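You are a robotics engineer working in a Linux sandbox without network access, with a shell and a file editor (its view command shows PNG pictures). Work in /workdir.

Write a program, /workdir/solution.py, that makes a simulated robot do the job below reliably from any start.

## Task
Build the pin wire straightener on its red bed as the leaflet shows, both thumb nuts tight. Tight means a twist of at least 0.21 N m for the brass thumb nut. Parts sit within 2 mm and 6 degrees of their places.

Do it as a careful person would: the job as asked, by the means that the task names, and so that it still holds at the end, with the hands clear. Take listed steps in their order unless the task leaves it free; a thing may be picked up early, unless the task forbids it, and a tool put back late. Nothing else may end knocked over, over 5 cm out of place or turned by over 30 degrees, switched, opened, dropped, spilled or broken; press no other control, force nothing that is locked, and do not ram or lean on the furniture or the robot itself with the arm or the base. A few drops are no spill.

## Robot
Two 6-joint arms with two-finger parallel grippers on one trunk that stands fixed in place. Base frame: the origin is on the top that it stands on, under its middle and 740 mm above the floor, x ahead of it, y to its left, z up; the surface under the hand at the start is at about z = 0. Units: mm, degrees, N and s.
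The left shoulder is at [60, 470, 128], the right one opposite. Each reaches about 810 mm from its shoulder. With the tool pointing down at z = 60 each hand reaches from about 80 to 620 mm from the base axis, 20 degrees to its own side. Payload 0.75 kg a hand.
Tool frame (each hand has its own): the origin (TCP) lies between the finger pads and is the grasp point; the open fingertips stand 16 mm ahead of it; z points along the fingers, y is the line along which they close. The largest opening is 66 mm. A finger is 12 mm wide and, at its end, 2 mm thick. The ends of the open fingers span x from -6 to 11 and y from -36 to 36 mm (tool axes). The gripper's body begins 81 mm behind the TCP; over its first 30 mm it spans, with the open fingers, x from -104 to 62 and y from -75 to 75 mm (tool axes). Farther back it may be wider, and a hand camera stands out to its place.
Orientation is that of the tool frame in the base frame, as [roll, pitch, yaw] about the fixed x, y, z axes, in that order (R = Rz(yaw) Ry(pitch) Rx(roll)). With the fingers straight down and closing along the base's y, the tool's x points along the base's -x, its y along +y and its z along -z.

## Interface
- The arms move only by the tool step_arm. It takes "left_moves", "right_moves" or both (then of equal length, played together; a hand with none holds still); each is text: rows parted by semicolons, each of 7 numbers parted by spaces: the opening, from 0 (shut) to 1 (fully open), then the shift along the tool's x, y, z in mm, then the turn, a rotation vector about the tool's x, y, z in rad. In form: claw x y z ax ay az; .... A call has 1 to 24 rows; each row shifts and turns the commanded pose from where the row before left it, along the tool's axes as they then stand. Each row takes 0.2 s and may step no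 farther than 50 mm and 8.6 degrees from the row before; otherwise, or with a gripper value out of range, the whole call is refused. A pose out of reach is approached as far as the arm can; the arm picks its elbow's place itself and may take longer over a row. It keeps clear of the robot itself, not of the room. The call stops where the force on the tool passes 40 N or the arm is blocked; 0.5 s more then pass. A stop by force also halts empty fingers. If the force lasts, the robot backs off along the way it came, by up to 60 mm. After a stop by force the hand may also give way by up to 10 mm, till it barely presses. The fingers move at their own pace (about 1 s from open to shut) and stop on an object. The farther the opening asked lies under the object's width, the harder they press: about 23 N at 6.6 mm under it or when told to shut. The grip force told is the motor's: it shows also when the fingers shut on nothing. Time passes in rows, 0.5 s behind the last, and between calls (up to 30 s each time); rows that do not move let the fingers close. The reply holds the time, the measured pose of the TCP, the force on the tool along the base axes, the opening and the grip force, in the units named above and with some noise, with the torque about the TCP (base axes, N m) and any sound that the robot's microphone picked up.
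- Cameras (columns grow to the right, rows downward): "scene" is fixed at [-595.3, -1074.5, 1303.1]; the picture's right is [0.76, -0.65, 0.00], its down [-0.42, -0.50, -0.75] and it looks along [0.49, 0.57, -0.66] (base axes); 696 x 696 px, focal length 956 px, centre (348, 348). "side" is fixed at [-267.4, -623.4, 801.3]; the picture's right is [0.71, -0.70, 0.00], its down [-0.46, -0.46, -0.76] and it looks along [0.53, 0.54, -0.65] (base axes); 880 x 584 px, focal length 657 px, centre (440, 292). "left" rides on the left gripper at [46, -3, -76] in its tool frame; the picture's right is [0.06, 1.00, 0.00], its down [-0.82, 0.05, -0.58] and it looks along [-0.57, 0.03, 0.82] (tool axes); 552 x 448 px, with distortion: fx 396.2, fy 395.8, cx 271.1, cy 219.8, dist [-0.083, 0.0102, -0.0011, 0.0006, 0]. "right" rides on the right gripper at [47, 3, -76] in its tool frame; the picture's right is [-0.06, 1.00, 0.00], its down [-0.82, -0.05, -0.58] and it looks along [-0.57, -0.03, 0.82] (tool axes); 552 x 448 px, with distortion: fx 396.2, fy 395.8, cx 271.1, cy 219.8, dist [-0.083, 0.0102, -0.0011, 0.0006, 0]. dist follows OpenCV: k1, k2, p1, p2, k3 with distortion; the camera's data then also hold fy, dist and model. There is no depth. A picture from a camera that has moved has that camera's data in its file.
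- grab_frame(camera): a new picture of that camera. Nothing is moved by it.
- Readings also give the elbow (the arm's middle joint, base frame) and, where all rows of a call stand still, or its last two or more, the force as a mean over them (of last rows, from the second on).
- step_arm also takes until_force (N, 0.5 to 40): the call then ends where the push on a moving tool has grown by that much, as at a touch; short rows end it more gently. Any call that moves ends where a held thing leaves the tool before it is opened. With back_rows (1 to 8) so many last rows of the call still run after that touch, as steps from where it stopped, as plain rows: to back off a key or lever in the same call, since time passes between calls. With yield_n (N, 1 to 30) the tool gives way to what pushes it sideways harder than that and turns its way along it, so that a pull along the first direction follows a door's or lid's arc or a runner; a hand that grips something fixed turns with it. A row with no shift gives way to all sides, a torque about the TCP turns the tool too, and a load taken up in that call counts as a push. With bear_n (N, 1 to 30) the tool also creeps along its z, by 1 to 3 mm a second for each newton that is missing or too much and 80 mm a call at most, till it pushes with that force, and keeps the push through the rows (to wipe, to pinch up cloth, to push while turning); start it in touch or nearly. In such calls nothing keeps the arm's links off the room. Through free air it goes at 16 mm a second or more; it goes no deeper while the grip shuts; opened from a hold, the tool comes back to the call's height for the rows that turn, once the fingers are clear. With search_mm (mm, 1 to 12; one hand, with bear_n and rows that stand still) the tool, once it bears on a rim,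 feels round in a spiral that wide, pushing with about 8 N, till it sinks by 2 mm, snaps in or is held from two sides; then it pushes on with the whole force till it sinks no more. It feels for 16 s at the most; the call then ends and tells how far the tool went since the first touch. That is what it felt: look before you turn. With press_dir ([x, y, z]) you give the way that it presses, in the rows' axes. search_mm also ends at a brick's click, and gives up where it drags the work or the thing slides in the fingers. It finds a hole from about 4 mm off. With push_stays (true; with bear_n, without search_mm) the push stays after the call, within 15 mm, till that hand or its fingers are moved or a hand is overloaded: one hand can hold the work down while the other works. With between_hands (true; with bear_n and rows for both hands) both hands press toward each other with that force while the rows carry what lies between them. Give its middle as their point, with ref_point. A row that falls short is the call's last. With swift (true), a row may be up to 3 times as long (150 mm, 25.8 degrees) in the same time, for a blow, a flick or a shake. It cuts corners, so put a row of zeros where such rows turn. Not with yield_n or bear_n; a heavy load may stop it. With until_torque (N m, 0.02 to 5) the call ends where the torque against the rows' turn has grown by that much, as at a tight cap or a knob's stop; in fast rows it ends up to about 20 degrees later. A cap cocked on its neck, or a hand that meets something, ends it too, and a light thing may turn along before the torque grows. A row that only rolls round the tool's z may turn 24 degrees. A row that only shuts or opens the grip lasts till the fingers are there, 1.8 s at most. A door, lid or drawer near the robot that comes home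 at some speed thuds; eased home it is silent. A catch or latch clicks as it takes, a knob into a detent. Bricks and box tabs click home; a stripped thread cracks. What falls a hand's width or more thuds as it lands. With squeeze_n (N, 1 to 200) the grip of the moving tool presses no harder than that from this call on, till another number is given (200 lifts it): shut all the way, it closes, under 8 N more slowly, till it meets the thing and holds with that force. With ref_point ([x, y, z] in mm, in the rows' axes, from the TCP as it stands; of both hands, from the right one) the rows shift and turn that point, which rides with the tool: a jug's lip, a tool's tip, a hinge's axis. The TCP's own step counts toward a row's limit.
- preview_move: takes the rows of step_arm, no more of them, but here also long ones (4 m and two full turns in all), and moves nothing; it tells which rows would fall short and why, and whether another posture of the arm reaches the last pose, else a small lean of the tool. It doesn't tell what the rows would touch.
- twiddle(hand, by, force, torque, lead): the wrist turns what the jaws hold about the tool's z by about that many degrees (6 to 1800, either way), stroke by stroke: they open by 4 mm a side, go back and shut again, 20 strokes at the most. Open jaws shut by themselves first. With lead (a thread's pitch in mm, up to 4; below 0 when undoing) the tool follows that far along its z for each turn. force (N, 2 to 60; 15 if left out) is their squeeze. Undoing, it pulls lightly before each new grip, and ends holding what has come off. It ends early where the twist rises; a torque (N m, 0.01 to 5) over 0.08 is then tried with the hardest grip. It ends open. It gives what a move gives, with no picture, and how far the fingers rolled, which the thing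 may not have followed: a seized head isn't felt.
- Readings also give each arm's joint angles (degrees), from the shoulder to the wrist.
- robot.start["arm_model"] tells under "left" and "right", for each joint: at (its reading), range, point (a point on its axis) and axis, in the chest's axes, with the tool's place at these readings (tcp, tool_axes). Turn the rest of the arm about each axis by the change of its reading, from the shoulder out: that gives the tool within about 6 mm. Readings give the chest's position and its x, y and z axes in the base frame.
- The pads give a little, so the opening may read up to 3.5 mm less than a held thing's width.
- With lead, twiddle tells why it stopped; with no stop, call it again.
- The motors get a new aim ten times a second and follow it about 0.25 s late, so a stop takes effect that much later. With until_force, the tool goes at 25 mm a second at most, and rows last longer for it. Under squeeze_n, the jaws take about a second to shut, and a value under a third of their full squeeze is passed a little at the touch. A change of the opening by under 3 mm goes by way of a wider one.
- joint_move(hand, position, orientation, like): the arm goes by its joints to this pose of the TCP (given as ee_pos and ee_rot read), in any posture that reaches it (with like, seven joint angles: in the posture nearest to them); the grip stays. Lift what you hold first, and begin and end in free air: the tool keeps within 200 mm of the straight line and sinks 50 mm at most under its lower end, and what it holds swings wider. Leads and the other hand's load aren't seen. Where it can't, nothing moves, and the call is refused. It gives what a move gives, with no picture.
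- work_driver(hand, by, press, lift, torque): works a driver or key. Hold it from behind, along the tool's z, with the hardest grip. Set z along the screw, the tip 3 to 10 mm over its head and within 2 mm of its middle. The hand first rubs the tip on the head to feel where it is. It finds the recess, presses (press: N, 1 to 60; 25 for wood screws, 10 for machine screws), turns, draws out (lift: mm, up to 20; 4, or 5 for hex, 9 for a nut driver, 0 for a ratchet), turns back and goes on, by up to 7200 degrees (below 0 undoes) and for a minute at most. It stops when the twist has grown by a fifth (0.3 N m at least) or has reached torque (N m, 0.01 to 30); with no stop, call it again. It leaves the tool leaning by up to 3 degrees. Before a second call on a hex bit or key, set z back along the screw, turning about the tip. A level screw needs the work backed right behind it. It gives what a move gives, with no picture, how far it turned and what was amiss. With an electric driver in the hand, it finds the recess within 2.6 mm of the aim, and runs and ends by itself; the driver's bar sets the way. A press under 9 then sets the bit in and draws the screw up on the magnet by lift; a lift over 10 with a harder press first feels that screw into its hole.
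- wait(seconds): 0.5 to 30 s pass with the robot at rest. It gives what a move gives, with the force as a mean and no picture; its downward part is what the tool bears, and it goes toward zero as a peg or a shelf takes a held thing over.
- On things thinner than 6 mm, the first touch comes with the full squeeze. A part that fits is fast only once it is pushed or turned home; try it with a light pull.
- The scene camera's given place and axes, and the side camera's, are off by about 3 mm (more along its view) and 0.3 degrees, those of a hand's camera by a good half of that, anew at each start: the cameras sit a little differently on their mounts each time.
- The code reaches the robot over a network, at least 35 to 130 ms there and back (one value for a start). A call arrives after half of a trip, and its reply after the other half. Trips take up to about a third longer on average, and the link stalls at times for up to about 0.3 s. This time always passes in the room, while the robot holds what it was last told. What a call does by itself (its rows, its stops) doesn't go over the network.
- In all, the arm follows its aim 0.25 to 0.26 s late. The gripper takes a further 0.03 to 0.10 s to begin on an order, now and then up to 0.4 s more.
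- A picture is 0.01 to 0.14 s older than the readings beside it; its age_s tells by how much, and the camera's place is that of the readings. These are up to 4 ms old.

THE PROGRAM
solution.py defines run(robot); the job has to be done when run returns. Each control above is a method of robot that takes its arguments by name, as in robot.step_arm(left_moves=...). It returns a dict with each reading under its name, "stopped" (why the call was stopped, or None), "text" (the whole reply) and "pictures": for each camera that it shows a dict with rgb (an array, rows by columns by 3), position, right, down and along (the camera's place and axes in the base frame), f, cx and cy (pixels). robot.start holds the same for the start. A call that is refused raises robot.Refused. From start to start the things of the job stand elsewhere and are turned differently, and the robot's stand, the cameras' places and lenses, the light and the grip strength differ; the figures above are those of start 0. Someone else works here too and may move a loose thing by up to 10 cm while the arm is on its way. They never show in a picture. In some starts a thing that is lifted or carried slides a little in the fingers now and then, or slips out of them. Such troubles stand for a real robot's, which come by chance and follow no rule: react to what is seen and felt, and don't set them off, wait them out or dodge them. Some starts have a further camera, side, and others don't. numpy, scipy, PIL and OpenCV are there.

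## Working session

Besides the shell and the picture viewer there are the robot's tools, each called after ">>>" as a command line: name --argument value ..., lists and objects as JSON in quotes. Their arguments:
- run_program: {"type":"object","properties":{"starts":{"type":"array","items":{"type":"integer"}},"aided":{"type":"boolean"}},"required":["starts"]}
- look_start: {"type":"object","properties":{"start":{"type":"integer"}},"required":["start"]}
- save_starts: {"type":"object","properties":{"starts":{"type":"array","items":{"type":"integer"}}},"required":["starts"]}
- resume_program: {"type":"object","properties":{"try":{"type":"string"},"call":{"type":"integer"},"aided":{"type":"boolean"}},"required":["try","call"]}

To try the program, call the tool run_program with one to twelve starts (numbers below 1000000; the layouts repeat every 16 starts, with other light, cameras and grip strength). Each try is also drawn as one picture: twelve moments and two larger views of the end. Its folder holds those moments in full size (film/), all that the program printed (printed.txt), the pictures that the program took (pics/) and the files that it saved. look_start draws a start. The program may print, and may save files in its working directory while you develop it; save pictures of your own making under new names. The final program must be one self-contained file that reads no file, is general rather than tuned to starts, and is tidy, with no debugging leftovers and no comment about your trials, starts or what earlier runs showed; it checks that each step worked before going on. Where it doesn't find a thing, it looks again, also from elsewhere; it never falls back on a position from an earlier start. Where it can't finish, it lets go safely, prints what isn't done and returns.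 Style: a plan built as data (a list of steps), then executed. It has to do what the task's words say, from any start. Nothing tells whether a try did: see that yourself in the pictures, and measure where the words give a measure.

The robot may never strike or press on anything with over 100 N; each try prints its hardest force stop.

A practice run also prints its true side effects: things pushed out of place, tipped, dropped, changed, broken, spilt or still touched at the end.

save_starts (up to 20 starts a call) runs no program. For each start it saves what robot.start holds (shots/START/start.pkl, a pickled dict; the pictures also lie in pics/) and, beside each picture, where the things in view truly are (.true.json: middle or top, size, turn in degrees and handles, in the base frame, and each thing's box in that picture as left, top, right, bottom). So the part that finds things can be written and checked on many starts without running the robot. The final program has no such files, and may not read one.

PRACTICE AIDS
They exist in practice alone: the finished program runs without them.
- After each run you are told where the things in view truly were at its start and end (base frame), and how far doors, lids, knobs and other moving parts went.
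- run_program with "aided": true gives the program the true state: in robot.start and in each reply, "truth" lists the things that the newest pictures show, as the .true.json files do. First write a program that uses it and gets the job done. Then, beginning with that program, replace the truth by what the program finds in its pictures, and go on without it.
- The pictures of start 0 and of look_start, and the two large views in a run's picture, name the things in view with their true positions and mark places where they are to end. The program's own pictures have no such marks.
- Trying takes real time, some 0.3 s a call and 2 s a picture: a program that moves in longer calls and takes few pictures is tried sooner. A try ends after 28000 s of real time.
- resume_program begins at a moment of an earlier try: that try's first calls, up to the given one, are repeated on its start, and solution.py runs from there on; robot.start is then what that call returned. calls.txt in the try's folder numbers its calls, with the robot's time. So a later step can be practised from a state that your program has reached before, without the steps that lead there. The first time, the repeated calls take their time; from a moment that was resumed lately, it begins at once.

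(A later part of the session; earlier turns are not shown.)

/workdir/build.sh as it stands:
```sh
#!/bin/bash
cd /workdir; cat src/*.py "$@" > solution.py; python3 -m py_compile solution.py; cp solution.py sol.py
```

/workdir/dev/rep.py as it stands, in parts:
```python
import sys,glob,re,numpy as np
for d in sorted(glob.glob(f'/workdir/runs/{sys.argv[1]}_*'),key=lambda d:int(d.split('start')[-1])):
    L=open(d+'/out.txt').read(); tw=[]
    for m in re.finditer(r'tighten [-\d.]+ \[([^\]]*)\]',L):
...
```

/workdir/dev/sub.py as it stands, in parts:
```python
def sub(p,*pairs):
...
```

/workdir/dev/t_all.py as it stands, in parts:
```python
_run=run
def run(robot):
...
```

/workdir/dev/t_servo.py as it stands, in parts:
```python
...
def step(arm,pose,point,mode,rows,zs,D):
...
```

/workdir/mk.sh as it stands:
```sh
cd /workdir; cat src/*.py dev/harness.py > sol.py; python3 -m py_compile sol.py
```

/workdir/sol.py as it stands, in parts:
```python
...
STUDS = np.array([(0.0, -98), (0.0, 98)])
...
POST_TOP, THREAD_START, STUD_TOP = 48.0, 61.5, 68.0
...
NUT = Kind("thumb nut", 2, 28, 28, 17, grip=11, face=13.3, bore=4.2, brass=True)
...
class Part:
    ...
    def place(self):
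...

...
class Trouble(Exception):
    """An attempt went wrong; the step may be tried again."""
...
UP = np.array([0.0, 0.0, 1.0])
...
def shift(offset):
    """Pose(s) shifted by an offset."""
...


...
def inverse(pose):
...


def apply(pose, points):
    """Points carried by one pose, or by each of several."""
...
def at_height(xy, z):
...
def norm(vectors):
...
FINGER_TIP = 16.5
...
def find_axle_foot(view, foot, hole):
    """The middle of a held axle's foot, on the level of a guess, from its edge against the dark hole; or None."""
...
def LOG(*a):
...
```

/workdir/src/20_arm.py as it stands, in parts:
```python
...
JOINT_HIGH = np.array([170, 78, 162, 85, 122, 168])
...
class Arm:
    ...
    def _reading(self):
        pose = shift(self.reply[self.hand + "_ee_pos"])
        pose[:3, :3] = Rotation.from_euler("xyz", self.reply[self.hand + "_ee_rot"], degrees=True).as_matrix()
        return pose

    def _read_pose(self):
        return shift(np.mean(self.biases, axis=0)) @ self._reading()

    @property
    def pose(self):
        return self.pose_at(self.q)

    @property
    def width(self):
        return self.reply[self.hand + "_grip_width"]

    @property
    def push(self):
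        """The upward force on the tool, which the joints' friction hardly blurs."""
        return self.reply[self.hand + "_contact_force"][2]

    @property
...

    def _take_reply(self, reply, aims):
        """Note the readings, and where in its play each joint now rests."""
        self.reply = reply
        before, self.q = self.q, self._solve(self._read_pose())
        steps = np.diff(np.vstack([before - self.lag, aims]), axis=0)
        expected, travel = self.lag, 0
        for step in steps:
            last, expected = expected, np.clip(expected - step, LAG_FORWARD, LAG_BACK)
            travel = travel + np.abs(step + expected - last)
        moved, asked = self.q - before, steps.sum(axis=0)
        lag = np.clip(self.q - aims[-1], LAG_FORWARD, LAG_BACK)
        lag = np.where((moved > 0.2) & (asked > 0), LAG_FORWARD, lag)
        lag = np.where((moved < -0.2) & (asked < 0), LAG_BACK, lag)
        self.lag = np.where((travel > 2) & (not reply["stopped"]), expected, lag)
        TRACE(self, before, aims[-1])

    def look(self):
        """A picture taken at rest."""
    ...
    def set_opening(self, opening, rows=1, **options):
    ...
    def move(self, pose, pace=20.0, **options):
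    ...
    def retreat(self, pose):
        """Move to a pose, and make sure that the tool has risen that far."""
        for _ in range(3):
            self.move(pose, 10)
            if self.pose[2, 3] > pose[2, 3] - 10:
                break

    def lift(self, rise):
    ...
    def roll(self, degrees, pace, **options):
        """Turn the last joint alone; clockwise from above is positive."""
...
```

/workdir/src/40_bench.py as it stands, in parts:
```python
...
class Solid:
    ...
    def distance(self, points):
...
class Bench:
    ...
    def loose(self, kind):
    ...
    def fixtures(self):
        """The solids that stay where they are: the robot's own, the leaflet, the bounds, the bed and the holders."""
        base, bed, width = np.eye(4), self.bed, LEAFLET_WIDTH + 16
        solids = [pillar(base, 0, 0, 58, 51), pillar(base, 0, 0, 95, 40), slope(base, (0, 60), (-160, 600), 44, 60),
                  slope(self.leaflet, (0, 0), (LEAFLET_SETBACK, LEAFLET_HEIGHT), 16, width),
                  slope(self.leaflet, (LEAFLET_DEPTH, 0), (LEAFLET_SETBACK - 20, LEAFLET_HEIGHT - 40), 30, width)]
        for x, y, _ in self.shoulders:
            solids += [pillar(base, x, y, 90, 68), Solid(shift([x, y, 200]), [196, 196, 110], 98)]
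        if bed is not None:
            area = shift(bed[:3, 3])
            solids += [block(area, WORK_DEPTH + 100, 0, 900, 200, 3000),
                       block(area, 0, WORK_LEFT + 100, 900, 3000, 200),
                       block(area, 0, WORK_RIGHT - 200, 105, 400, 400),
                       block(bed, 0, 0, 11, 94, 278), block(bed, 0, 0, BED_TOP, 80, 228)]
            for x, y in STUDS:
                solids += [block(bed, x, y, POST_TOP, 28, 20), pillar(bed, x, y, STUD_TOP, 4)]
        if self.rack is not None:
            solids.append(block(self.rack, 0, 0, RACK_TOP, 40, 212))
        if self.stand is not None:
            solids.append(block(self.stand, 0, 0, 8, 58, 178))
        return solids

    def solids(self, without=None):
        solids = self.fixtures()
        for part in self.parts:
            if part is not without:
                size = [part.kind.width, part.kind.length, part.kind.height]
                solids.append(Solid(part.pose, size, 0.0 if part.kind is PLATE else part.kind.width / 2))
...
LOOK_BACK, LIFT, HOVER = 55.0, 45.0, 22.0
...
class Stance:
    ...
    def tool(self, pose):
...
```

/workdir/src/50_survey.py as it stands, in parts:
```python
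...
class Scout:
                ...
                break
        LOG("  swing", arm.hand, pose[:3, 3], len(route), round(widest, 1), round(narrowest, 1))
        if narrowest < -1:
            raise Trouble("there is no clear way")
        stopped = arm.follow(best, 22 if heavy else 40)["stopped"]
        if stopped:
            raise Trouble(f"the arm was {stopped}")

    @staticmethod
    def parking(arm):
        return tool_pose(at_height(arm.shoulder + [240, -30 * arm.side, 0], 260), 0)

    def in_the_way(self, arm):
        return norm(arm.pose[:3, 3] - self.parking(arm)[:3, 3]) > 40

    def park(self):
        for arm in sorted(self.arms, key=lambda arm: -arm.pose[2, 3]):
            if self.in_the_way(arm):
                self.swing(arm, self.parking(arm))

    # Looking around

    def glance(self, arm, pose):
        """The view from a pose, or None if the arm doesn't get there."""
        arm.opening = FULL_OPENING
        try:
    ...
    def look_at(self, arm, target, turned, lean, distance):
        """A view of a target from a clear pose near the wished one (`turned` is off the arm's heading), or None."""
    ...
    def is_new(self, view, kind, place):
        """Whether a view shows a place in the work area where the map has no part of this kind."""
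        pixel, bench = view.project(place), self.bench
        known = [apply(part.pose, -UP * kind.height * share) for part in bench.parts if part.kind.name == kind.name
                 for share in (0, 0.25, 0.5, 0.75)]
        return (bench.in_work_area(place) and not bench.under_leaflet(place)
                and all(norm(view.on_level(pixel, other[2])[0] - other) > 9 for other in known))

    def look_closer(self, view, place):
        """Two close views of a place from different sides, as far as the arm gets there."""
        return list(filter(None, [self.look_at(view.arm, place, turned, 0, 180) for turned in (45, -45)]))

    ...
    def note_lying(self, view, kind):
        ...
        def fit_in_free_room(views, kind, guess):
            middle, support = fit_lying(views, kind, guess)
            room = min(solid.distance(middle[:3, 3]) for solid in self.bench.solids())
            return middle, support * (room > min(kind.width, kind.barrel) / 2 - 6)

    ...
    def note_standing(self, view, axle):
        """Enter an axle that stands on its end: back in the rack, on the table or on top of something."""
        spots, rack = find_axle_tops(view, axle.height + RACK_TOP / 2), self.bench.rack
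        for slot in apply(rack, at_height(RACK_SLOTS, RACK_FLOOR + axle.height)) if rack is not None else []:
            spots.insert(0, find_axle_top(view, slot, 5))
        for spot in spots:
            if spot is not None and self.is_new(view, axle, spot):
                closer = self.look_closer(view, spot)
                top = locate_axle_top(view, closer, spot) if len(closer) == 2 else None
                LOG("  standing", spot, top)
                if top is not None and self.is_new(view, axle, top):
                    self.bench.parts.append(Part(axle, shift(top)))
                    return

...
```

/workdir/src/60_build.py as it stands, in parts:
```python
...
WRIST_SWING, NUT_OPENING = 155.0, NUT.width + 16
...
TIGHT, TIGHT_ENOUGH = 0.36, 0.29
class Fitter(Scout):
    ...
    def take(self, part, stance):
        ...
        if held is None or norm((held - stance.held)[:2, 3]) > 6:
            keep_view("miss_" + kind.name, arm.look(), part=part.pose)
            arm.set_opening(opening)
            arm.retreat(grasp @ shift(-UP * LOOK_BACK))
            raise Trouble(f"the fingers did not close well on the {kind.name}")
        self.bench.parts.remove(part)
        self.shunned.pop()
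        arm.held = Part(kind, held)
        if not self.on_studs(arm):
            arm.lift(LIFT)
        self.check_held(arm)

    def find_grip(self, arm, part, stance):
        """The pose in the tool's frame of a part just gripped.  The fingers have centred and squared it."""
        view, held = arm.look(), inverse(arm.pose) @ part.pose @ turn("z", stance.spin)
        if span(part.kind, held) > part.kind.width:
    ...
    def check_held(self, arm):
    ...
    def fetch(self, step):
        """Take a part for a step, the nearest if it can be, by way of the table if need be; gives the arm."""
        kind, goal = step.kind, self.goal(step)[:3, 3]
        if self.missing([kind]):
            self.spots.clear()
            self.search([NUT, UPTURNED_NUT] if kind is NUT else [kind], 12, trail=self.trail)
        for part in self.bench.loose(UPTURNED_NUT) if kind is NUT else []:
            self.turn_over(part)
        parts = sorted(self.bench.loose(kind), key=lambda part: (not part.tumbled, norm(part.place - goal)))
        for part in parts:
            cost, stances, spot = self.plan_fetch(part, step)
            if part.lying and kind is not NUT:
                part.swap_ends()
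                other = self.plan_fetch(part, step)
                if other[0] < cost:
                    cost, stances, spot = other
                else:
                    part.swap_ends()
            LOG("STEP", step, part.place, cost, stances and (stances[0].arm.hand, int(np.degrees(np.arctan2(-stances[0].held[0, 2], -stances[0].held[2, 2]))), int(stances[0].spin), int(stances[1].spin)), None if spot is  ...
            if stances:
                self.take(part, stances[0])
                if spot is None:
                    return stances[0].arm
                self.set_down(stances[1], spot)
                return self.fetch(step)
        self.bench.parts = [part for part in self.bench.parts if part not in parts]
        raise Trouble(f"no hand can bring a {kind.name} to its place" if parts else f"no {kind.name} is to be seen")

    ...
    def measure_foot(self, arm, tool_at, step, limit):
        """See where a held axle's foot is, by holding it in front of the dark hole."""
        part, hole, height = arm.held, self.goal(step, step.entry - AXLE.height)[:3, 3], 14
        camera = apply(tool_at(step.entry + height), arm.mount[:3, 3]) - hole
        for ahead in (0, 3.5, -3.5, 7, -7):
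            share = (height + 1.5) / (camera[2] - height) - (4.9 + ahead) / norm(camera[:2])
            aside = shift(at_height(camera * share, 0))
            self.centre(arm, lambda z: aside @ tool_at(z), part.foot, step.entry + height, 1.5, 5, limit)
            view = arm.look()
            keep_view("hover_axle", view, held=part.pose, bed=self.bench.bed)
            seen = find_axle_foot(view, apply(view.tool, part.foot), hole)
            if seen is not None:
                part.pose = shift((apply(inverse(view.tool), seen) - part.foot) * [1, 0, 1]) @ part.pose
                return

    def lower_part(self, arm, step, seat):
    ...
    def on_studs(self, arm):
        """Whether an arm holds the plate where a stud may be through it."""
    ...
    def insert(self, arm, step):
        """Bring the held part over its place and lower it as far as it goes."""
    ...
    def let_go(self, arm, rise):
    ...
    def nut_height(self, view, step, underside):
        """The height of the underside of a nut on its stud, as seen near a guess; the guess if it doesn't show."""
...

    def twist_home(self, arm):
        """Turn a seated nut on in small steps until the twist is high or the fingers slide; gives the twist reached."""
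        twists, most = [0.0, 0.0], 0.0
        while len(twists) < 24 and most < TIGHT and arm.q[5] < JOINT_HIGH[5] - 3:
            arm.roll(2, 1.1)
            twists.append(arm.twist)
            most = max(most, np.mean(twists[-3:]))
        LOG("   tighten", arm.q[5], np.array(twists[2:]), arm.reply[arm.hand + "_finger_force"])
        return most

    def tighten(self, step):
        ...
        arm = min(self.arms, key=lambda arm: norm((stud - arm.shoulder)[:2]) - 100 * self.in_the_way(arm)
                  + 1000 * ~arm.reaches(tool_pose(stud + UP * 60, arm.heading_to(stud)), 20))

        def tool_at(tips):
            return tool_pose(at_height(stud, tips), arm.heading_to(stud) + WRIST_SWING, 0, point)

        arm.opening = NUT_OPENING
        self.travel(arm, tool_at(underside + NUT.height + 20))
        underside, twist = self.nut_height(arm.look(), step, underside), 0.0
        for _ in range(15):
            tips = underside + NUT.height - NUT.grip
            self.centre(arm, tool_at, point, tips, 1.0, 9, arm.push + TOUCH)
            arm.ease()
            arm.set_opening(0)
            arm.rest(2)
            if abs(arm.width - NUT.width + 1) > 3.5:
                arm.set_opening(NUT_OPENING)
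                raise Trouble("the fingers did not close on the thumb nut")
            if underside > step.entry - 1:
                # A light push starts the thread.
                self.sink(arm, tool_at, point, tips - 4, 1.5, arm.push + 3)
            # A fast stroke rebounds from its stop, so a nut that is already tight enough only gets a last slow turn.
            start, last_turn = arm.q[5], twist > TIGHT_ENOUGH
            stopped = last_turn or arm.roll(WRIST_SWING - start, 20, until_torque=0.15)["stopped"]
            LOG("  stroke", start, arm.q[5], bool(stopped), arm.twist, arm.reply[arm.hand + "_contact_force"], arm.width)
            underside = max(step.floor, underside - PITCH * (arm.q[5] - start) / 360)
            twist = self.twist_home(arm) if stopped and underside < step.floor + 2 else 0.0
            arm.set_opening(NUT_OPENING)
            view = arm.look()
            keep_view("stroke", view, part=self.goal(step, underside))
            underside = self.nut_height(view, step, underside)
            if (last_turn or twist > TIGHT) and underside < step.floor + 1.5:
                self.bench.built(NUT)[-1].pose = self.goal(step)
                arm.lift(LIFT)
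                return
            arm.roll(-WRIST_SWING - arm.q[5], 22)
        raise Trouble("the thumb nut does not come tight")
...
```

```bash
cd /workdir && cp -r src old/src_025 && cat > /tmp/e.py <<'E'
import sys; sys.path.insert(0,'dev')
from sub import sub
sub('src/20_arm.py',
('''    def _take_reply(self, reply, aims):''','''    @property
    def blocked(self):
        """Whether the last move ended at the force limit."""
        return "force" in (self.reply["stopped"] or "")

    def _take_reply(self, reply, aims):'''),
('''        """Move to a pose, and make sure that the tool has risen that far."""
        for _ in range(3):
            self.move(pose, 10)
            if self.pose[2, 3] > pose[2, 3] - 10:''','''        """Move to a pose, and make sure that the tool has risen that far unless it is blocked."""
        for _ in range(3):
            self.move(pose, 10)
            if self.blocked or self.pose[2, 3] > pose[2, 3] - 10:'''))
sub('src/50_survey.py',
('''        """Whether a view shows a place in the work area where the map has no part of this kind."""''',
 '''        """Whether a view shows a place in the work area where the map has no part of this kind, and no stud."""'''),
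('''                 for share in (0, 0.25, 0.5, 0.75)]
        return (bench''','''                 for share in (0, 0.25, 0.5, 0.75)]
        known += list(apply(bench.bed, at_height(STUDS, STUD_TOP)))
        return (bench'''),
('''self.look_at(view.arm, place, turned, 0, 180) for turned in (45, -45)]''','''self.look_at(view.arm, place, turned, -8, 180) for turned in (70, -70)]'''),
('''                if top is not None and self.is_new(view, axle, top):''','''                if top is not None and self.is_new(view, axle, top) and self.room_at(top - UP * axle.height / 3) > 0:'''),
('''            room = min(solid.distance(middle[:3, 3]) for solid in self.bench.solids())
            return middle, support * (room > min(kind.width, kind.barrel) / 2 - 6)''',
'''            return middle, support * (self.bench.room_at(middle[:3, 3]) > min(kind.width, kind.barrel) / 2 - 6)'''),
('''self.is_new(view, axle, top) and self.room_at(top - UP * axle.height / 3) > 0:''','''self.is_new(view, axle, top) and self.bench.room_at(top - UP * 18) > 0:'''))
sub('src/40_bench.py',
('''        return solids


def clearance(''','''        return solids

    def room_at(self, place):
        return min(solid.distance(place) for solid in self.solids())


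def clearance('''))
sub('src/60_build.py',
('''        if not self.on_studs(arm):
            arm.lift(LIFT)
        self.check_held(arm)
''','''        if not self.on_studs(arm):
            arm.lift(LIFT)
        if arm.blocked:
            self.let_go(arm, LIFT)
            raise Trouble(f"the {kind.name} does not come up")
        self.check_held(arm)
'''),
('''        parts = sorted(self.bench.loose(kind), key=lambda part: (not part.tumbled, norm(part.place - goal)))
''','''        # Parts that have fallen, or stand on top of something, are in the way of the others.
        parts = sorted(self.bench.loose(kind),
                       key=lambda part: (not part.tumbled, -round(part.place[2] / 10), norm(part.place - goal)))
'''),
('''            seen = find_axle_foot(view, apply(view.tool, part.foot), hole)
            if seen is not None:
                part.pose = shift((apply(inverse(view.tool), seen) - part.foot) * [1, 0, 1]) @ part.pose
                return
''','''            foot = apply(view.tool, part.foot)
            seen = find_axle_foot(view, foot, hole)
            if seen is not None:
                miss, ray = seen - foot, (foot - view.pose[:3, 3]) / norm(foot - view.pose[:3, 3])
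                if ray[2] > -0.55:
                    # Seen from the side, a foot that seems out of line is rather at another height.
                    miss -= ray * (miss @ ray)
                part.pose = shift(miss @ view.tool[:3, :3] * [1, 0, 1]) @ part.pose
                return
'''),
('''    def twist_home(self, arm):
        """Turn a seated nut on in small steps until the twist is high or the fingers slide; gives the twist reached."""
        twists, most = [0.0, 0.0], 0.0
        while len(twists) < 24 and most < TIGHT and arm.q[5] < JOINT_HIGH[5] - 3:
''','''    @staticmethod
    def has_strayed(arm, stud):
        """Whether fingers that slide round a nut have worked their way towards its side."""
        return norm((apply(arm.pose, UP * FINGER_TIP) - stud)[:2]) > 6

    def twist_home(self, arm, stud):
        """Turn a seated nut on in small steps until the twist is high or the fingers slide; gives the twist reached."""
        twists, most = [0.0, 0.0], 0.0
        while len(twists) < 24 and most < TIGHT and arm.q[5] < JOINT_HIGH[5] - 3 and not self.has_strayed(arm, stud):
'''),
('''        underside, twist = self.nut_height(arm.look(), step, underside), 0.0
''','''        underside, twist, strayed = self.nut_height(arm.look(), step, underside), 0.0, False
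'''),
('''            stopped = last_turn or arm.roll(''','''            stopped = last_turn or strayed or arm.roll('''),
('''            twist = self.twist_home(arm) if stopped and underside < step.floor + 2 else 0.0
            arm.set_opening(NUT_OPENING)
''','''            twist = self.twist_home(arm, stud) if stopped and underside < step.floor + 2 else 0.0
            strayed = self.has_strayed(arm, stud)
            arm.set_opening(NUT_OPENING)
            if strayed:
                LOG("  STRAYED", twist)
                arm.lift(NUT.height + 5)
'''))
E
python3 /tmp/e.py && ./mk.sh && python3 dev/strip.py && sed -n '/def tighten/,/def do/p' src/60_build.py; cat dev/t_tight.py
```

```text
2150 lines; over 120: 0 max 120
unused top ['put', 'tighten']
    def tighten(self, step):
        """Turn a nut down its stud by strokes of the wrist, looking at its height after each, until it is tight."""
        stud, point, underside = self.goal(step)[:3, 3], UP * FINGER_TIP, step.entry
        arm = min(self.arms, key=lambda arm: norm((stud - arm.shoulder)[:2]) - 100 * self.in_the_way(arm)
                  + 1000 * ~arm.reaches(tool_pose(stud + UP * 60, arm.heading_to(stud)), 20))

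        def tool_at(tips):
            return tool_pose(at_height(stud, tips), arm.heading_to(stud) + WRIST_SWING, 0, point)

        arm.opening = NUT_OPENING
        self.travel(arm, tool_at(underside + NUT.height + 20))
        underside, twist, strayed = self.nut_height(arm.look(), step, underside), 0.0, False
        for _ in range(15):
            tips = underside + NUT.height - NUT.grip
            self.centre(arm, tool_at, point, tips, 1.0, 9, arm.push + TOUCH)
            arm.ease()
            arm.set_opening(0)
            arm.rest(2)
            if abs(arm.width - NUT.width + 1) > 3.5:
                arm.set_opening(NUT_OPENING)
                raise Trouble("the fingers did not close on the thumb nut")
            if underside > step.entry - 1:
                # A light push starts the thread.
                self.sink(arm, tool_at, point, tips - 4, 1.5, arm.push + 3)
            # A fast stroke rebounds from its stop, so a nut that is already tight enough only gets a last slow turn.
            start, last_turn = arm.q[5], twist > TIGHT_ENOUGH
            stopped = last_turn or strayed or arm.roll(WRIST_SWING - start, 20, until_torque=0.15)["stopped"]
            LOG("  stroke", start, arm.q[5], bool(stopped), arm.twist, arm.reply[arm.hand + "_contact_force"], arm.width)
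            underside = max(step.floor, underside - PITCH * (arm.q[5] - start) / 360)
            twist = self.twist_home(arm, stud) if stopped and underside < step.floor + 2 else 0.0
            strayed = self.has_strayed(arm, stud)
            arm.set_opening(NUT_OPENING)
            if strayed:
                LOG("  STRAYED", twist)
                arm.lift(NUT.height + 5)
            view = arm.look()
            keep_view("stroke", view, part=self.goal(step, underside))
            underside = self.nut_height(view, step, underside)
            if (last_turn or twist > TIGHT) and underside < step.floor + 1.5:
                self.bench.built(NUT)[-1].pose = self.goal(step)
                arm.lift(LIFT)
                return
            arm.roll(-WRIST_SWING - arm.q[5], 22)
        raise Trouble("the thumb nut does not come tight")

    def do(self, step):
def run(robot):
    global _R
    _R=robot=Proxy(robot); b=Fitter(robot)
    def ang(arm,stud):
        arm.look(); T=[t for t in (_R.truth or []) if 'nut' in t['name'] and norm(np.array(t['centre'][:2])-stud[:2])<25]
        return T and {k:v for k,v in T[0].items() if k in('centre','turn','turned','yaw','turn_deg')} or (_R.truth and [t['name'] for t in _R.truth])
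    try:
        b.find_bed(); b.survey()
        for step in make_plan()[15:]:
            b.do(step)
            if step.verb=='tighten':
                stud=b.goal(step)[:3,3]; arm=min(b.arms,key=lambda a:norm(a.pose[:3,3]-stud)); point=UP*FINGER_TIP
                tool_at=lambda z: tool_pose(at_height(stud,z),arm.heading_to(stud)+60,0,point)
                b.travel(arm,tool_at(100)); LOG('TEST angle',ang(arm,stud),_R.truth and list(_R.truth[0]))
                for tq,d in ((0.21,1),(0.25,1),(0.3,1),(0.1,-1),(0.15,-1),(0.2,-1),(0.25,-1)):
                    b.centre(arm,tool_at,point,60,1.0,9,arm.push+TOUCH); arm.ease(); arm.set_opening(0); arm.rest(2); q0=arm.q[5]; m0=arm.twist
                    r=arm.roll(d*23,1.01,until_torque=tq); m1=arm.twist; q1=arm.q[5]; arm.rest(2); m2=arm.twist
                    arm.set_opening(NUT_OPENING); LOG('TEST',tq,d,'stop',bool(r['stopped']),'dq',q1-q0,'M',m0,m1,m2,'grip',r[arm.hand+'_finger_force'],ang(arm,stud))
                arm.lift(LIFT)
        b.withdraw(); LOG('END')
    except Trouble as e: print('trouble',e)
    except Exception: print('crash'); LOG(traceback.format_exc())
    finally: keep('trace',_T)
```

```bash
cd /workdir && ./build.sh dev/harness.py dev/t_awk.py dev/t_all.py && python3 -m py_compile solution.py
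```

```text
(no output)
```

>>> run_program --starts '[82,83,85,89,90,91,93,95]' --aided true

```text
start 82: the program ran to its end; ended at 1713 s after 1402 calls; force stops 0; side effects: none; picture: runs/026_start82/film.png
truly, at the start (base frame, mm): roller axle middle [380.0, 424.0, 34.0], turned -90.0 degrees; brass spacer middle [256.0, 493.0, 5.0], turned -143.0 degrees; grooved roller middle [262.0, 201.0, 9.0], turned -12.0 degrees; roller axle middle [380.0, 382.0, 34.0], turned -90.0 degrees; brass spacer middle [458.0, 102.0, 5.0], turned 75.0 degrees; grooved roller middle [279.0, -152.0, 9.0], turned 108.0 degrees; roller axle middle [380.0, 340.0, 34.0], turned -90.0 degrees; brass spacer middle [251.0, -41.0, 5.0], turned -76.0 degrees; grooved roller middle [241.0, -311.0, 9.0], turned 168.0 degrees; roller axle middle [380.0, 298.0, 34.0], turned -90.0 degrees; brass spacer middle [459.0, 47.0, 5.0], turned -143.0 degrees; grooved roller middle [181.0, -13.0, 9.0], turned 26.0 degrees; roller axle middle [380.0, 256.0, 34.0], turned -90.0 degrees; brass spacer middle [108.0, 204.0, 5.0], turned -74.0 degrees; grooved roller middle [305.0, -219.0, 9.0], turned -86.0 degrees; black bridge plate middle [400.0, -230.0, 21.0], turned -90.0 degrees
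truly, at the end (base frame, mm): roller axle middle [348.0, 116.0, 32.0], turned -126.0 degrees; brass spacer middle [347.0, 116.0, 25.0], turned 90.0 degrees; grooved roller middle [347.0, 60.0, 38.0], turned 36.0 degrees; roller axle middle [313.0, 88.0, 32.0], turned -124.0 degrees; brass spacer middle [347.0, 60.0, 25.0], turned 79.0 degrees; grooved roller middle [313.0, 88.0, 38.0], turned 168.0 degrees; roller axle middle [347.0, 60.0, 32.0], turned -126.0 degrees; brass spacer middle [347.0, 4.0, 25.0], turned -90.0 degrees; grooved roller middle [348.0, 116.0, 38.0], turned -97.0 degrees; roller axle middle [312.0, 32.0, 32.0], turned -121.0 degrees; brass spacer middle [312.0, 32.0, 25.0], turned -150.0 degrees; grooved roller middle [312.0, 33.0, 38.0], turned -160.0 degrees; roller axle middle [347.0, 4.0, 32.0], turned -124.0 degrees; brass spacer middle [313.0, 88.0, 25.0], turned -42.0 degrees; grooved roller middle [347.0, 4.0, 38.0], turned 153.0 degrees; black bridge plate middle [329.0, 61.0, 51.0], turned -90.0 degrees

start 83: the program ran to its end; ended at 1677 s after 1429 calls; force stops 0; side effects: none; picture: runs/026_start83/film.png
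truly, at the start (base frame, mm): roller axle middle [380.0, 324.0, 34.0], turned -90.0 degrees; brass spacer middle [410.0, -45.0, 5.0], turned 67.0 degrees; grooved roller middle [247.0, -90.0, 9.0], turned 65.0 degrees; roller axle middle [380.0, 282.0, 34.0], turned -90.0 degrees; brass spacer middle [323.0, 200.0, 5.0], turned -126.0 degrees; grooved roller middle [129.0, -172.0, 9.0], turned -170.0 degrees; roller axle middle [380.0, 240.0, 34.0], turned -90.0 degrees; brass spacer middle [238.0, 303.0, 5.0], turned 29.0 degrees; grooved roller middle [421.0, -102.0, 9.0], turned 57.0 degrees; roller axle middle [380.0, 198.0, 34.0], turned -90.0 degrees; brass spacer middle [263.0, 53.0, 5.0], turned -25.0 degrees; grooved roller middle [541.0, -357.0, 9.0], turned -178.0 degrees; roller axle middle [380.0, 156.0, 34.0], turned -90.0 degrees; brass spacer middle [103.0, 225.0, 5.0], turned -165.0 degrees; grooved roller middle [62.0, -295.0, 9.0], turned -96.0 degrees; black bridge plate middle [400.0, -330.0, 21.0], turned -90.0 degrees
truly, at the end (base frame, mm): roller axle middle [348.0, 16.0, 32.0], turned -147.0 degrees; brass spacer middle [348.0, -95.0, 25.0], turned 98.0 degrees; grooved roller middle [313.0, -68.0, 38.0], turned 43.0 degrees; roller axle middle [313.0, -12.0, 32.0], turned -42.0 degrees; brass spacer middle [348.0, -40.0, 25.0], turned -163.0 degrees; grooved roller middle [313.0, -11.0, 38.0], turned 115.0 degrees; roller axle middle [347.0, -40.0, 32.0], turned -123.0 degrees; brass spacer middle [348.0, 16.0, 25.0], turned 14.0 degrees; grooved roller middle [347.0, -40.0, 38.0], turned 14.0 degrees; roller axle middle [312.0, -68.0, 32.0], turned -174.0 degrees; brass spacer middle [312.0, -68.0, 25.0], turned 36.0 degrees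; grooved roller middle [347.0, -95.0, 38.0], turned -89.0 degrees; roller axle middle [347.0, -96.0, 32.0], turned -123.0 degrees; brass spacer middle [313.0, -12.0, 25.0], turned -90.0 degrees; grooved roller middle [348.0, 17.0, 38.0], turned 106.0 degrees; black bridge plate middle [330.0, -40.0, 51.0], turned -90.0 degrees

start 85: the program ran to its end; ended at 1844 s after 1402 calls; force stops 0; side effects: none; picture: runs/026_start85/film.png
truly, at the start (base frame, mm): roller axle middle [380.0, 474.0, 34.0], turned -90.0 degrees; brass spacer middle [416.0, 345.0, 5.0], turned -18.0 degrees; grooved roller middle [174.0, 153.0, 9.0], turned -57.0 degrees; roller axle middle [380.0, 432.0, 34.0], turned -90.0 degrees; brass spacer middle [398.0, 257.0, 5.0], turned 130.0 degrees; grooved roller middle [179.0, -105.0, 9.0], turned -38.0 degrees; roller axle middle [380.0, 390.0, 34.0], turned -90.0 degrees; brass spacer middle [58.0, 187.0, 5.0], turned 1.0 degrees; grooved roller middle [171.0, -292.0, 9.0], turned 103.0 degrees; roller axle middle [380.0, 348.0, 34.0], turned -90.0 degrees; brass spacer middle [236.0, 323.0, 5.0], turned -61.0 degrees; grooved roller middle [186.0, -186.0, 9.0], turned 91.0 degrees; roller axle middle [380.0, 306.0, 34.0], turned -90.0 degrees; brass spacer middle [453.0, 82.0, 5.0], turned 49.0 degrees; grooved roller middle [295.0, -162.0, 9.0], turned -48.0 degrees; black bridge plate middle [400.0, -180.0, 21.0], turned -90.0 degrees
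truly, at the end (base frame, mm): roller axle middle [347.0, 166.0, 32.0], turned -136.0 degrees; grooved roller middle [347.0, 109.0, 38.0], turned 11.0 degrees; roller axle middle [312.0, 138.0, 32.0], turned -23.0 degrees; grooved roller middle [313.0, 82.0, 38.0], turned 52.0 degrees; roller axle middle [347.0, 110.0, 32.0], turned -75.0 degrees; brass spacer middle [347.0, 166.0, 25.0], turned 45.0 degrees; grooved roller middle [347.0, 166.0, 38.0], turned -91.0 degrees; roller axle middle [313.0, 82.0, 32.0], turned 118.0 degrees; brass spacer middle [347.0, 109.0, 25.0], turned -76.0 degrees; grooved roller middle [347.0, 54.0, 38.0], turned -61.0 degrees; roller axle middle [347.0, 54.0, 32.0], turned -115.0 degrees; brass spacer middle [347.0, 54.0, 25.0], turned 42.0 degrees; grooved roller middle [312.0, 138.0, 38.0], turned 45.0 degrees; black bridge plate middle [330.0, 110.0, 51.0], turned -90.0 degrees; brass thumb nut middle [330.0, 12.0, 62.0], turned -2.0 degrees; brass thumb nut middle [330.0, 208.0, 62.0], turned -86.0 degrees

start 89: the program ran to its end; ended at 1899 s after 1631 calls; force stops 0; side effects: none; picture: runs/026_start89/film.png
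truly, at the start (base frame, mm): roller axle middle [380.0, 374.0, 34.0], turned -90.0 degrees; brass spacer middle [412.0, -33.0, 5.0], turned -149.0 degrees; grooved roller middle [206.0, -248.0, 9.0], turned 68.0 degrees; roller axle middle [380.0, 332.0, 34.0], turned -90.0 degrees; brass spacer middle [199.0, 289.0, 5.0], turned -108.0 degrees; grooved roller middle [239.0, -433.0, 9.0], turned 133.0 degrees; roller axle middle [380.0, 290.0, 34.0], turned -90.0 degrees; brass spacer middle [415.0, 66.0, 5.0], turned -134.0 degrees; grooved roller middle [196.0, -162.0, 9.0], turned -74.0 degrees; roller axle middle [380.0, 248.0, 34.0], turned -90.0 degrees; brass spacer middle [247.0, 310.0, 5.0], turned -43.0 degrees; grooved roller middle [288.0, -151.0, 9.0], turned -151.0 degrees; roller axle middle [380.0, 206.0, 34.0], turned -90.0 degrees; brass spacer middle [162.0, 43.0, 5.0], turned -118.0 degrees; grooved roller middle [264.0, 21.0, 9.0], turned -54.0 degrees; black bridge plate middle [400.0, -280.0, 21.0], turned -90.0 degrees
truly, at the end (base frame, mm): roller axle middle [312.0, 38.0, 32.0], turned -134.0 degrees; brass spacer middle [348.0, -46.0, 25.0], turned -111.0 degrees; grooved roller middle [348.0, -46.0, 38.0], turned 114.0 degrees; roller axle middle [348.0, 66.0, 32.0], turned -124.0 degrees; brass spacer middle [312.0, 38.0, 25.0], turned -107.0 degrees; grooved roller middle [348.0, 66.0, 38.0], turned -92.0 degrees; roller axle middle [348.0, 10.0, 32.0], turned 117.0 degrees; brass spacer middle [313.0, -18.0, 25.0], turned -157.0 degrees; grooved roller middle [312.0, 38.0, 38.0], turned -20.0 degrees; roller axle middle [313.0, -18.0, 32.0], turned -143.0 degrees; brass spacer middle [347.0, 66.0, 25.0], turned -65.0 degrees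; grooved roller middle [313.0, -18.0, 38.0], turned 164.0 degrees; roller axle middle [348.0, -46.0, 32.0], turned -101.0 degrees; brass spacer middle [348.0, 10.0, 25.0], turned -102.0 degrees; grooved roller middle [348.0, 10.0, 38.0], turned -128.0 degrees; black bridge plate middle [330.0, 10.0, 51.0], turned -90.0 degrees

start 90: the program ran to its end; ended at 932 s after 638 calls; force stops 0; side effects: none; picture: runs/026_start90/film.png
truly, at the start (base frame, mm): roller axle middle [380.0, 324.0, 34.0], turned -90.0 degrees; brass spacer middle [354.0, 110.0, 5.0], turned -43.0 degrees; grooved roller middle [153.0, 4.0, 9.0], turned -82.0 degrees; roller axle middle [380.0, 282.0, 34.0], turned -90.0 degrees; brass spacer middle [277.0, 202.0, 5.0], turned 49.0 degrees; grooved roller middle [179.0, -98.0, 9.0], turned 101.0 degrees; roller axle middle [380.0, 240.0, 34.0], turned -90.0 degrees; brass spacer middle [418.0, 159.0, 5.0], turned -81.0 degrees; grooved roller middle [229.0, -295.0, 9.0], turned -12.0 degrees; roller axle middle [380.0, 198.0, 34.0], turned -90.0 degrees; brass spacer middle [262.0, -135.0, 5.0], turned -66.0 degrees; grooved roller middle [324.0, -278.0, 9.0], turned 89.0 degrees; roller axle middle [380.0, 156.0, 34.0], turned -90.0 degrees; brass spacer middle [201.0, 179.0, 5.0], turned -77.0 degrees; grooved roller middle [485.0, -306.0, 9.0], turned 84.0 degrees; black bridge plate middle [400.0, -330.0, 21.0], turned -90.0 degrees
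truly, at the end (base frame, mm): roller axle middle [348.0, 16.0, 32.0], turned -121.0 degrees; brass spacer middle [313.0, -69.0, 25.0], turned -15.0 degrees; grooved roller middle [153.0, 4.0, 9.0], turned -82.0 degrees; roller axle middle [313.0, -12.0, 32.0], turned -134.0 degrees; brass spacer middle [277.0, 202.0, 5.0], turned 49.0 degrees; grooved roller middle [179.0, -98.0, 9.0], turned 101.0 degrees; roller axle middle [348.0, -40.0, 32.0], turned -128.0 degrees; brass spacer middle [456.0, 131.0, 9.0], turned -101.0 degrees; grooved roller middle [229.0, -295.0, 9.0], turned -12.0 degrees; roller axle middle [313.0, -68.0, 32.0], turned -139.0 degrees; brass spacer middle [348.0, -96.0, 25.0], turned -22.0 degrees; grooved roller middle [324.0, -278.0, 9.0], turned 89.0 degrees; roller axle middle [348.0, -96.0, 32.0], turned -143.0 degrees; brass spacer middle [201.0, 179.0, 5.0], turned -77.0 degrees; grooved roller middle [485.0, -306.0, 9.0], turned 84.0 degrees; black bridge plate middle [400.0, -330.0, 21.0], turned -90.0 degrees
Stopped because the fingers did not close well on the spacer. Not done: put the spacer at (17.5, 0) on the bed; put the spacer at (-17.5, 28) on the bed; put th

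start 91: the program ran to its end; ended at 1884 s after 1535 calls; force stops 0; side effects: none; picture: runs/026_start91/film.png
truly, at the start (base frame, mm): roller axle middle [330.0, 324.0, 34.0], turned -90.0 degrees; brass spacer middle [150.0, -16.0, 5.0], turned -18.0 degrees; grooved roller middle [407.0, -150.0, 9.0], turned -87.0 degrees; roller axle middle [330.0, 282.0, 34.0], turned -90.0 degrees; brass spacer middle [351.0, 70.0, 5.0], turned -53.0 degrees; grooved roller middle [465.0, -300.0, 9.0], turned -132.0 degrees; roller axle middle [330.0, 240.0, 34.0], turned -90.0 degrees; brass spacer middle [248.0, 232.0, 5.0], turned 55.0 degrees; grooved roller middle [231.0, -328.0, 9.0], turned 58.0 degrees; roller axle middle [330.0, 198.0, 34.0], turned -90.0 degrees; brass spacer middle [199.0, 154.0, 5.0], turned -120.0 degrees; grooved roller middle [155.0, 67.0, 9.0], turned 63.0 degrees; roller axle middle [330.0, 156.0, 34.0], turned -90.0 degrees; brass spacer middle [290.0, 110.0, 5.0], turned -48.0 degrees; grooved roller middle [136.0, -187.0, 9.0], turned 34.0 degrees; black bridge plate middle [350.0, -330.0, 21.0], turned -90.0 degrees
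truly, at the end (base frame, mm): roller axle middle [298.0, 16.0, 32.0], turned -126.0 degrees; brass spacer middle [298.0, -96.0, 25.0], turned -40.0 degrees; grooved roller middle [298.0, -40.0, 38.0], turned -135.0 degrees; roller axle middle [262.0, -12.0, 32.0], turned -165.0 degrees; brass spacer middle [263.0, -68.0, 25.0], turned 45.0 degrees; grooved roller middle [298.0, 16.0, 38.0], turned -102.0 degrees; roller axle middle [297.0, -40.0, 32.0], turned 136.0 degrees; brass spacer middle [298.0, 16.0, 25.0], turned 53.0 degrees; grooved roller middle [298.0, -96.0, 38.0], turned 120.0 degrees; roller axle middle [262.0, -68.0, 32.0], turned 83.0 degrees; brass spacer middle [263.0, -12.0, 25.0], turned -112.0 degrees; grooved roller middle [263.0, -68.0, 38.0], turned -3.0 degrees; roller axle middle [298.0, -96.0, 32.0], turned -100.0 degrees; brass spacer middle [298.0, -40.0, 25.0], turned -9.0 degrees; grooved roller middle [263.0, -13.0, 38.0], turned -42.0 degrees; black bridge plate middle [280.0, -41.0, 51.0], turned -90.0 degrees

start 93: the program ran to its end; ended at 1871 s after 1540 calls; force stops 0; side effects: none; picture: runs/026_start93/film.png
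truly, at the start (base frame, mm): roller axle middle [380.0, 574.0, 34.0], turned -90.0 degrees; brass spacer middle [553.0, 441.0, 5.0], turned -59.0 degrees; grooved roller middle [208.0, -190.0, 9.0], turned 19.0 degrees; roller axle middle [380.0, 532.0, 34.0], turned -90.0 degrees; brass spacer middle [280.0, 434.0, 5.0], turned 30.0 degrees; grooved roller middle [326.0, -39.0, 9.0], turned 105.0 degrees; roller axle middle [380.0, 490.0, 34.0], turned -90.0 degrees; brass spacer middle [267.0, 312.0, 5.0], turned -112.0 degrees; grooved roller middle [297.0, -134.0, 9.0], turned -37.0 degrees; roller axle middle [380.0, 448.0, 34.0], turned -90.0 degrees; brass spacer middle [252.0, 494.0, 5.0], turned -41.0 degrees; grooved roller middle [250.0, 109.0, 9.0], turned -22.0 degrees; roller axle middle [380.0, 406.0, 34.0], turned -90.0 degrees; brass spacer middle [445.0, 387.0, 5.0], turned 32.0 degrees; grooved roller middle [45.0, 158.0, 9.0], turned 158.0 degrees; black bridge plate middle [400.0, -80.0, 21.0], turned -90.0 degrees
truly, at the end (base frame, mm): roller axle middle [313.0, 238.0, 32.0], turned -158.0 degrees; grooved roller middle [348.0, 266.0, 38.0], turned 125.0 degrees; roller axle middle [348.0, 266.0, 32.0], turned -141.0 degrees; brass spacer middle [347.0, 210.0, 25.0], turned -6.0 degrees; grooved roller middle [313.0, 182.0, 38.0], turned 173.0 degrees; roller axle middle [347.0, 210.0, 32.0], turned 54.0 degrees; brass spacer middle [348.0, 154.0, 25.0], turned -170.0 degrees; grooved roller middle [348.0, 154.0, 38.0], turned -142.0 degrees; roller axle middle [313.0, 182.0, 32.0], turned 80.0 degrees; brass spacer middle [313.0, 238.0, 25.0], turned -91.0 degrees; grooved roller middle [347.0, 210.0, 38.0], turned 1.0 degrees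; roller axle middle [348.0, 154.0, 32.0], turned -123.0 degrees; brass spacer middle [313.0, 182.0, 25.0], turned -49.0 degrees; grooved roller middle [313.0, 238.0, 38.0], turned -127.0 degrees; black bridge plate middle [330.0, 210.0, 51.0], turned -90.0 degrees; brass thumb nut middle [330.0, 112.0, 62.0], turned 26.0 degrees

start 95: the program ran to its end; ended at 4192 s after 2230 calls; force stops 0; side effects: none; picture: runs/026_start95/film.png
truly, at the start (base frame, mm): roller axle middle [380.0, 374.0, 34.0], turned -90.0 degrees; brass spacer middle [225.0, 58.0, 5.0], turned -146.0 degrees; grooved roller middle [121.0, 1.0, 9.0], turned 15.0 degrees; roller axle middle [380.0, 332.0, 34.0], turned -90.0 degrees; brass spacer middle [238.0, 430.0, 5.0], turned -53.0 degrees; grooved roller middle [257.0, -293.0, 9.0], turned 80.0 degrees; roller axle middle [380.0, 290.0, 34.0], turned -90.0 degrees; brass spacer middle [392.0, 157.0, 5.0], turned 172.0 degrees; grooved roller middle [443.0, -37.0, 9.0], turned 32.0 degrees; roller axle middle [380.0, 248.0, 34.0], turned -90.0 degrees; brass spacer middle [423.0, 206.0, 5.0], turned -65.0 degrees; grooved roller middle [224.0, -12.0, 9.0], turned -50.0 degrees; roller axle middle [380.0, 206.0, 34.0], turned -90.0 degrees; brass spacer middle [274.0, 250.0, 5.0], turned -173.0 degrees; grooved roller middle [534.0, -251.0, 9.0], turned 117.0 degrees; black bridge plate middle [400.0, -280.0, 21.0], turned -90.0 degrees
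truly, at the end (base frame, mm): roller axle middle [312.0, 38.0, 32.0], turned -138.0 degrees; brass spacer middle [225.0, 58.0, 5.0], turned -146.0 degrees; grooved roller middle [121.0, 1.0, 9.0], turned 15.0 degrees; roller axle middle [347.0, 10.0, 32.0], turned -128.0 degrees; brass spacer middle [238.0, 430.0, 5.0], turned -53.0 degrees; grooved roller middle [257.0, -293.0, 9.0], turned 80.0 degrees; roller axle middle [505.0, 27.0, 5.0], turned -179.0 degrees; brass spacer middle [392.0, 157.0, 5.0], turned 172.0 degrees; grooved roller middle [443.0, -37.0, 9.0], turned 32.0 degrees; roller axle middle [313.0, -18.0, 32.0], turned -152.0 degrees; brass spacer middle [423.0, 206.0, 5.0], turned -65.0 degrees; grooved roller middle [224.0, -12.0, 9.0], turned -50.0 degrees; roller axle middle [348.0, -46.0, 32.0], turned -142.0 degrees; brass spacer middle [274.0, 250.0, 5.0], turned -173.0 degrees; grooved roller middle [534.0, -251.0, 9.0], turned 117.0 degrees; black bridge plate middle [400.0, -280.0, 21.0], turned -90.0 degrees
Stopped because no axle is to be seen. Not done: put the axle at (17.5, 56) on the bed; put the spacer at (17.5, -56) on the bed; put the spacer at (-17.5, -28)
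```

```bash
cd /workdir && cp old/clean_023.py solution.py && ./mk.sh && python3 dev/rep.py 026 | cut -c1-600; grep -c STRAYED runs/026_*/out.txt; grep -n "SETUP\|INJECT\|TROUBLE\|STEP\|tumbled!\|  grip\|  sight" runs/026_start90/out.txt | tail -50 | cut -c1-220
```

```text
82 END stalls 5 twist [0.39, 0.41] last ('53.66', '0.9') snd ['thud'] ['the held thing left the tool; the commanded ', 'dev: forgotten', 'dev: forgotten', 'dev: forgotten', 'dev: forgotten']
83 END stalls 0 twist [0.21, 0.35, 0.32, 0.18, 0.29, 0.29, 0.21] last ('52.85', '0.79') snd ['thud'] ['dev: forgotten', 'dev: forgotten', 'the fingers did not close well on the axle', 'the axle slipped out of the fingers', 'the fingers did not close well on the axle', 'the axle is not where it was', 'the held thing left the tool; the commanded ']
85 END stalls 1 twist [0.36, 0.36] last ('53.42', '0.82') snd [] ['Traceback (most recent call last):', 'dev: forgotten', 'dev: forgotten', 'dev: forgotten', 'the roller is not where it was']
89 END stalls 1 twist [0.33, 0.32, 0.23, 0.26, 0.3, 0.29] last ('54.29', '0.92') snd [] ['dev: forgotten', 'dev: forgotten', 'the axle does not show in its place', 'the axle does not show in its place', 'dev: forgotten', 'dev: forgotten']
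90 END stalls 2 twist [] last None snd [] ['dev: forgotten', 'the fingers did not close well on the spacer', 'the fingers did not close well on the spacer', 'the fingers did not close well on the spacer', 'the fingers did not close well on the spacer', 'the fingers did not close well on the spacer', 'the fingers did not close well on the spacer', 'the fingers did not close well on the spacer']
91 END stalls 3 twist [0.35, 0.36, 0.31, 0.35] last ('54.59', '0.79') snd [] ['dev: forgotten', 'dev: forgotten', 'the axle slipped out of the fingers', 'dev: forgotten', 'the axle slipped out of the fingers', 'dev: forgotten']
93 END stalls 0 twist [0.34, 0.33, 0.24, 0.25, 0.37, 0.32, 0.36] last ('55.1', '0.88') snd [] ['dev: forgotten', 'dev: forgotten', 'the axle is not where it was', 'dev: forgotten', 'dev: forgotten']
95 END stalls 0 twist [] last None snd [] ['dev: forgotten', 'dev: forgotten', 'dev: forgotten', 'dev: forgotten', 'the axle is not where it was', 'the held thing left the tool; the commanded ', 'no axle is to be seen', 'no axle is to be seen', 'no axle is to be seen', 'no axle is to be seen', 'no axle is to be seen', 'no axle is to be seen', 'no axle is to be seen', 'no axle is to be seen']
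runs/026_start82/out.txt:0
runs/026_start83/out.txt:5
runs/026_start85/out.txt:0
runs/026_start89/out.txt:3
runs/026_start90/out.txt:0
runs/026_start91/out.txt:2
runs/026_start93/out.txt:5
runs/026_start95/out.txt:0
156:[188 293]   grip True 8.7 29.2 [2.02 0.96 1.8 ]
203:[242 340] STEP put the axle at (17.5, 0) on the bed [385.52 235.44  60.  ] 15.35 ('left', 20, 337, 300) None
205:[245 344]   sight axle [385.52 235.44  60.  ] [385.72 236.44  60.  ] 1
215:[256 355]   grip True 8.7 29.4 [1.3  0.27 0.16]
238:[283 379] STEP put the axle at (-17.5, 28) on the bed [386.15 277.43  60.  ] 12.82 ('left', 9, 337, 300) None
240:[286 384]   sight axle [386.15 277.43  60.  ] [386.55 278.03  60.  ] 1
250:[297 394]   grip True 8.8 28.6 [ 0.46 -0.37  1.18]
282:[336 428] STEP put the axle at (17.5, 56) on the bed [386.77 319.43  60.  ] 12.25 ('left', 9, 337, 307) None
284:[339 432]   sight axle [386.77 319.43  60.  ] [386.97 320.23  60.  ] 1
293:[349 442]   grip True 8.6 28.3 [ 0.52 -0.   -0.38]
315:[375 466] STEP put the spacer at (17.5, -56) on the bed [ 264.83 -137.53    9.  ] 10.65 ('right', 0, 0, 52) None
318:[379 474]   sight spacer [ 265.15 -137.35    9.  ] [ 265.16 -137.33    9.  ] 1.0
326:[388 483]   grip True 17.9 29.1 [ 0.45 -0.84  1.08]
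351:[418 512] STEP put the spacer at (-17.5, -28) on the bed [359.42 107.13   9.  ] 33.11 ('left', 20, 270, 300) None
354:[422 523]   sight spacer [359.16 107.55   9.  ] [359.15 107.53   9.  ] 0.95
361:[430 531]   grip True 17.4 29.2 [-0.7   2.23 -0.93]
383:[458 557] SETUP _rim spacer
385:[461 563]   sight spacer [425.17 155.83   9.  ] [425.18 155.75   9.  ] 0.96
392:[469 571]   grip True 17.5 28.5 [ 0.45 -0.22  0.05]
406:[488 596] INJECT spacer [461.49 124.25   9.5 ] [0.33 0.94 0.  ]
407:[488 596] TROUBLE dev: forgotten
415:[498 618]   tumbled! [458.81 118.34   9.5 ] [-0.35 -0.94  0.  ] 0.99 3
417:[498 618] STEP put the spacer at (17.5, 0) on the bed [460.37 122.56   9.5 ] 49.21 ('left', -40, 0, 97) [440. -40.   9.]
419:[501 640]   sight spacer [460.37 122.56   9.5 ] [463.98 128.33   9.5 ] 1.0
428:[511 650]   grip True 0.0 22.4 [ 1.39  0.9  -2.33]
429:[515 654] TROUBLE the fingers did not close well on the spacer
430:[515 654] STEP put the spacer at (17.5, 0) on the bed [463.98 128.33   9.5 ] 52.11 ('left', 50, 180, 262) [440. -40.   9.]
432:[520 686]   sight spacer [463.98 128.33   9.5 ] [462.18 123.59   9.5 ] 1.0
444:[533 698]   grip True 0.0 22.5 [-0.8  -1.07  0.78]
445:[537 702] TROUBLE the fingers did not close well on the spacer
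446:[537 702] STEP put the spacer at (17.5, 0) on the bed [458.28 115.48   9.5 ] 56.37 ('right', -40, 0, 270) [440. -40.   9.]
449:[541 732]   sight spacer [458.28 115.48   9.5 ] [454.8  105.09   9.5 ] 0.99
463:[557 746]   grip True 8.5 28.5 [-2.14 -0.78  0.62]
464:[561 751] TROUBLE the fingers did not close well on the spacer
465:[561 751] STEP put the spacer at (17.5, 0) on the bed [454.8  105.09   9.5 ] 92.67 ('right', 54, 172, 90) [440.  20.   9.]
467:[565 778]   sight spacer [454.8  105.09   9.5 ] [464.27 116.19   9.5 ] 0.62
476:[575 788]   grip True 8.4 29.1 [0.79 0.86 0.62]
477:[579 792] TROUBLE the fingers did not close well on the spacer
478:[579 792] STEP put the spacer at (17.5, 0) on the bed [467.65 124.54   9.5 ] 76.44 ('left', 50, 180, 262) [440. -40.   9.]
481:[583 821]   sight spacer [467.65 124.54   9.5 ] [466.49 135.08   9.5 ] 0.57
491:[594 832]   grip True 8.3 28.7 [ 0.01 -0.03  1.02]
492:[598 836] TROUBLE the fingers did not close well on the spacer
493:[598 836] STEP put the spacer at (17.5, 0) on the bed [466.49 135.08   9.5 ] 67.39 ('left', -40, 0, 97) [440. -40.   9.]
495:[602 866]   sight spacer [466.49 135.08   9.5 ] [469.88 133.3    9.5 ] 0.56
505:[613 876]   grip True 8.4 29.1 [ 1.08 -1.24  2.03]
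506:[617 880] TROUBLE the fingers did not close well on the spacer
507:[617 880] STEP put the spacer at (17.5, 0) on the bed [468.16 124.47   9.5 ] 75.25 ('right', -40, 0, 270) [440. -40.   9.]
510:[621 910]   sight spacer [468.16 124.47   9.5 ] [461.15 118.76   9.5 ] 0.57
521:[633 922]   grip True 8.6 28.8 [-0.43  0.53  1.76]
522:[637 927] TROUBLE the fingers did not close well on the spacer
```

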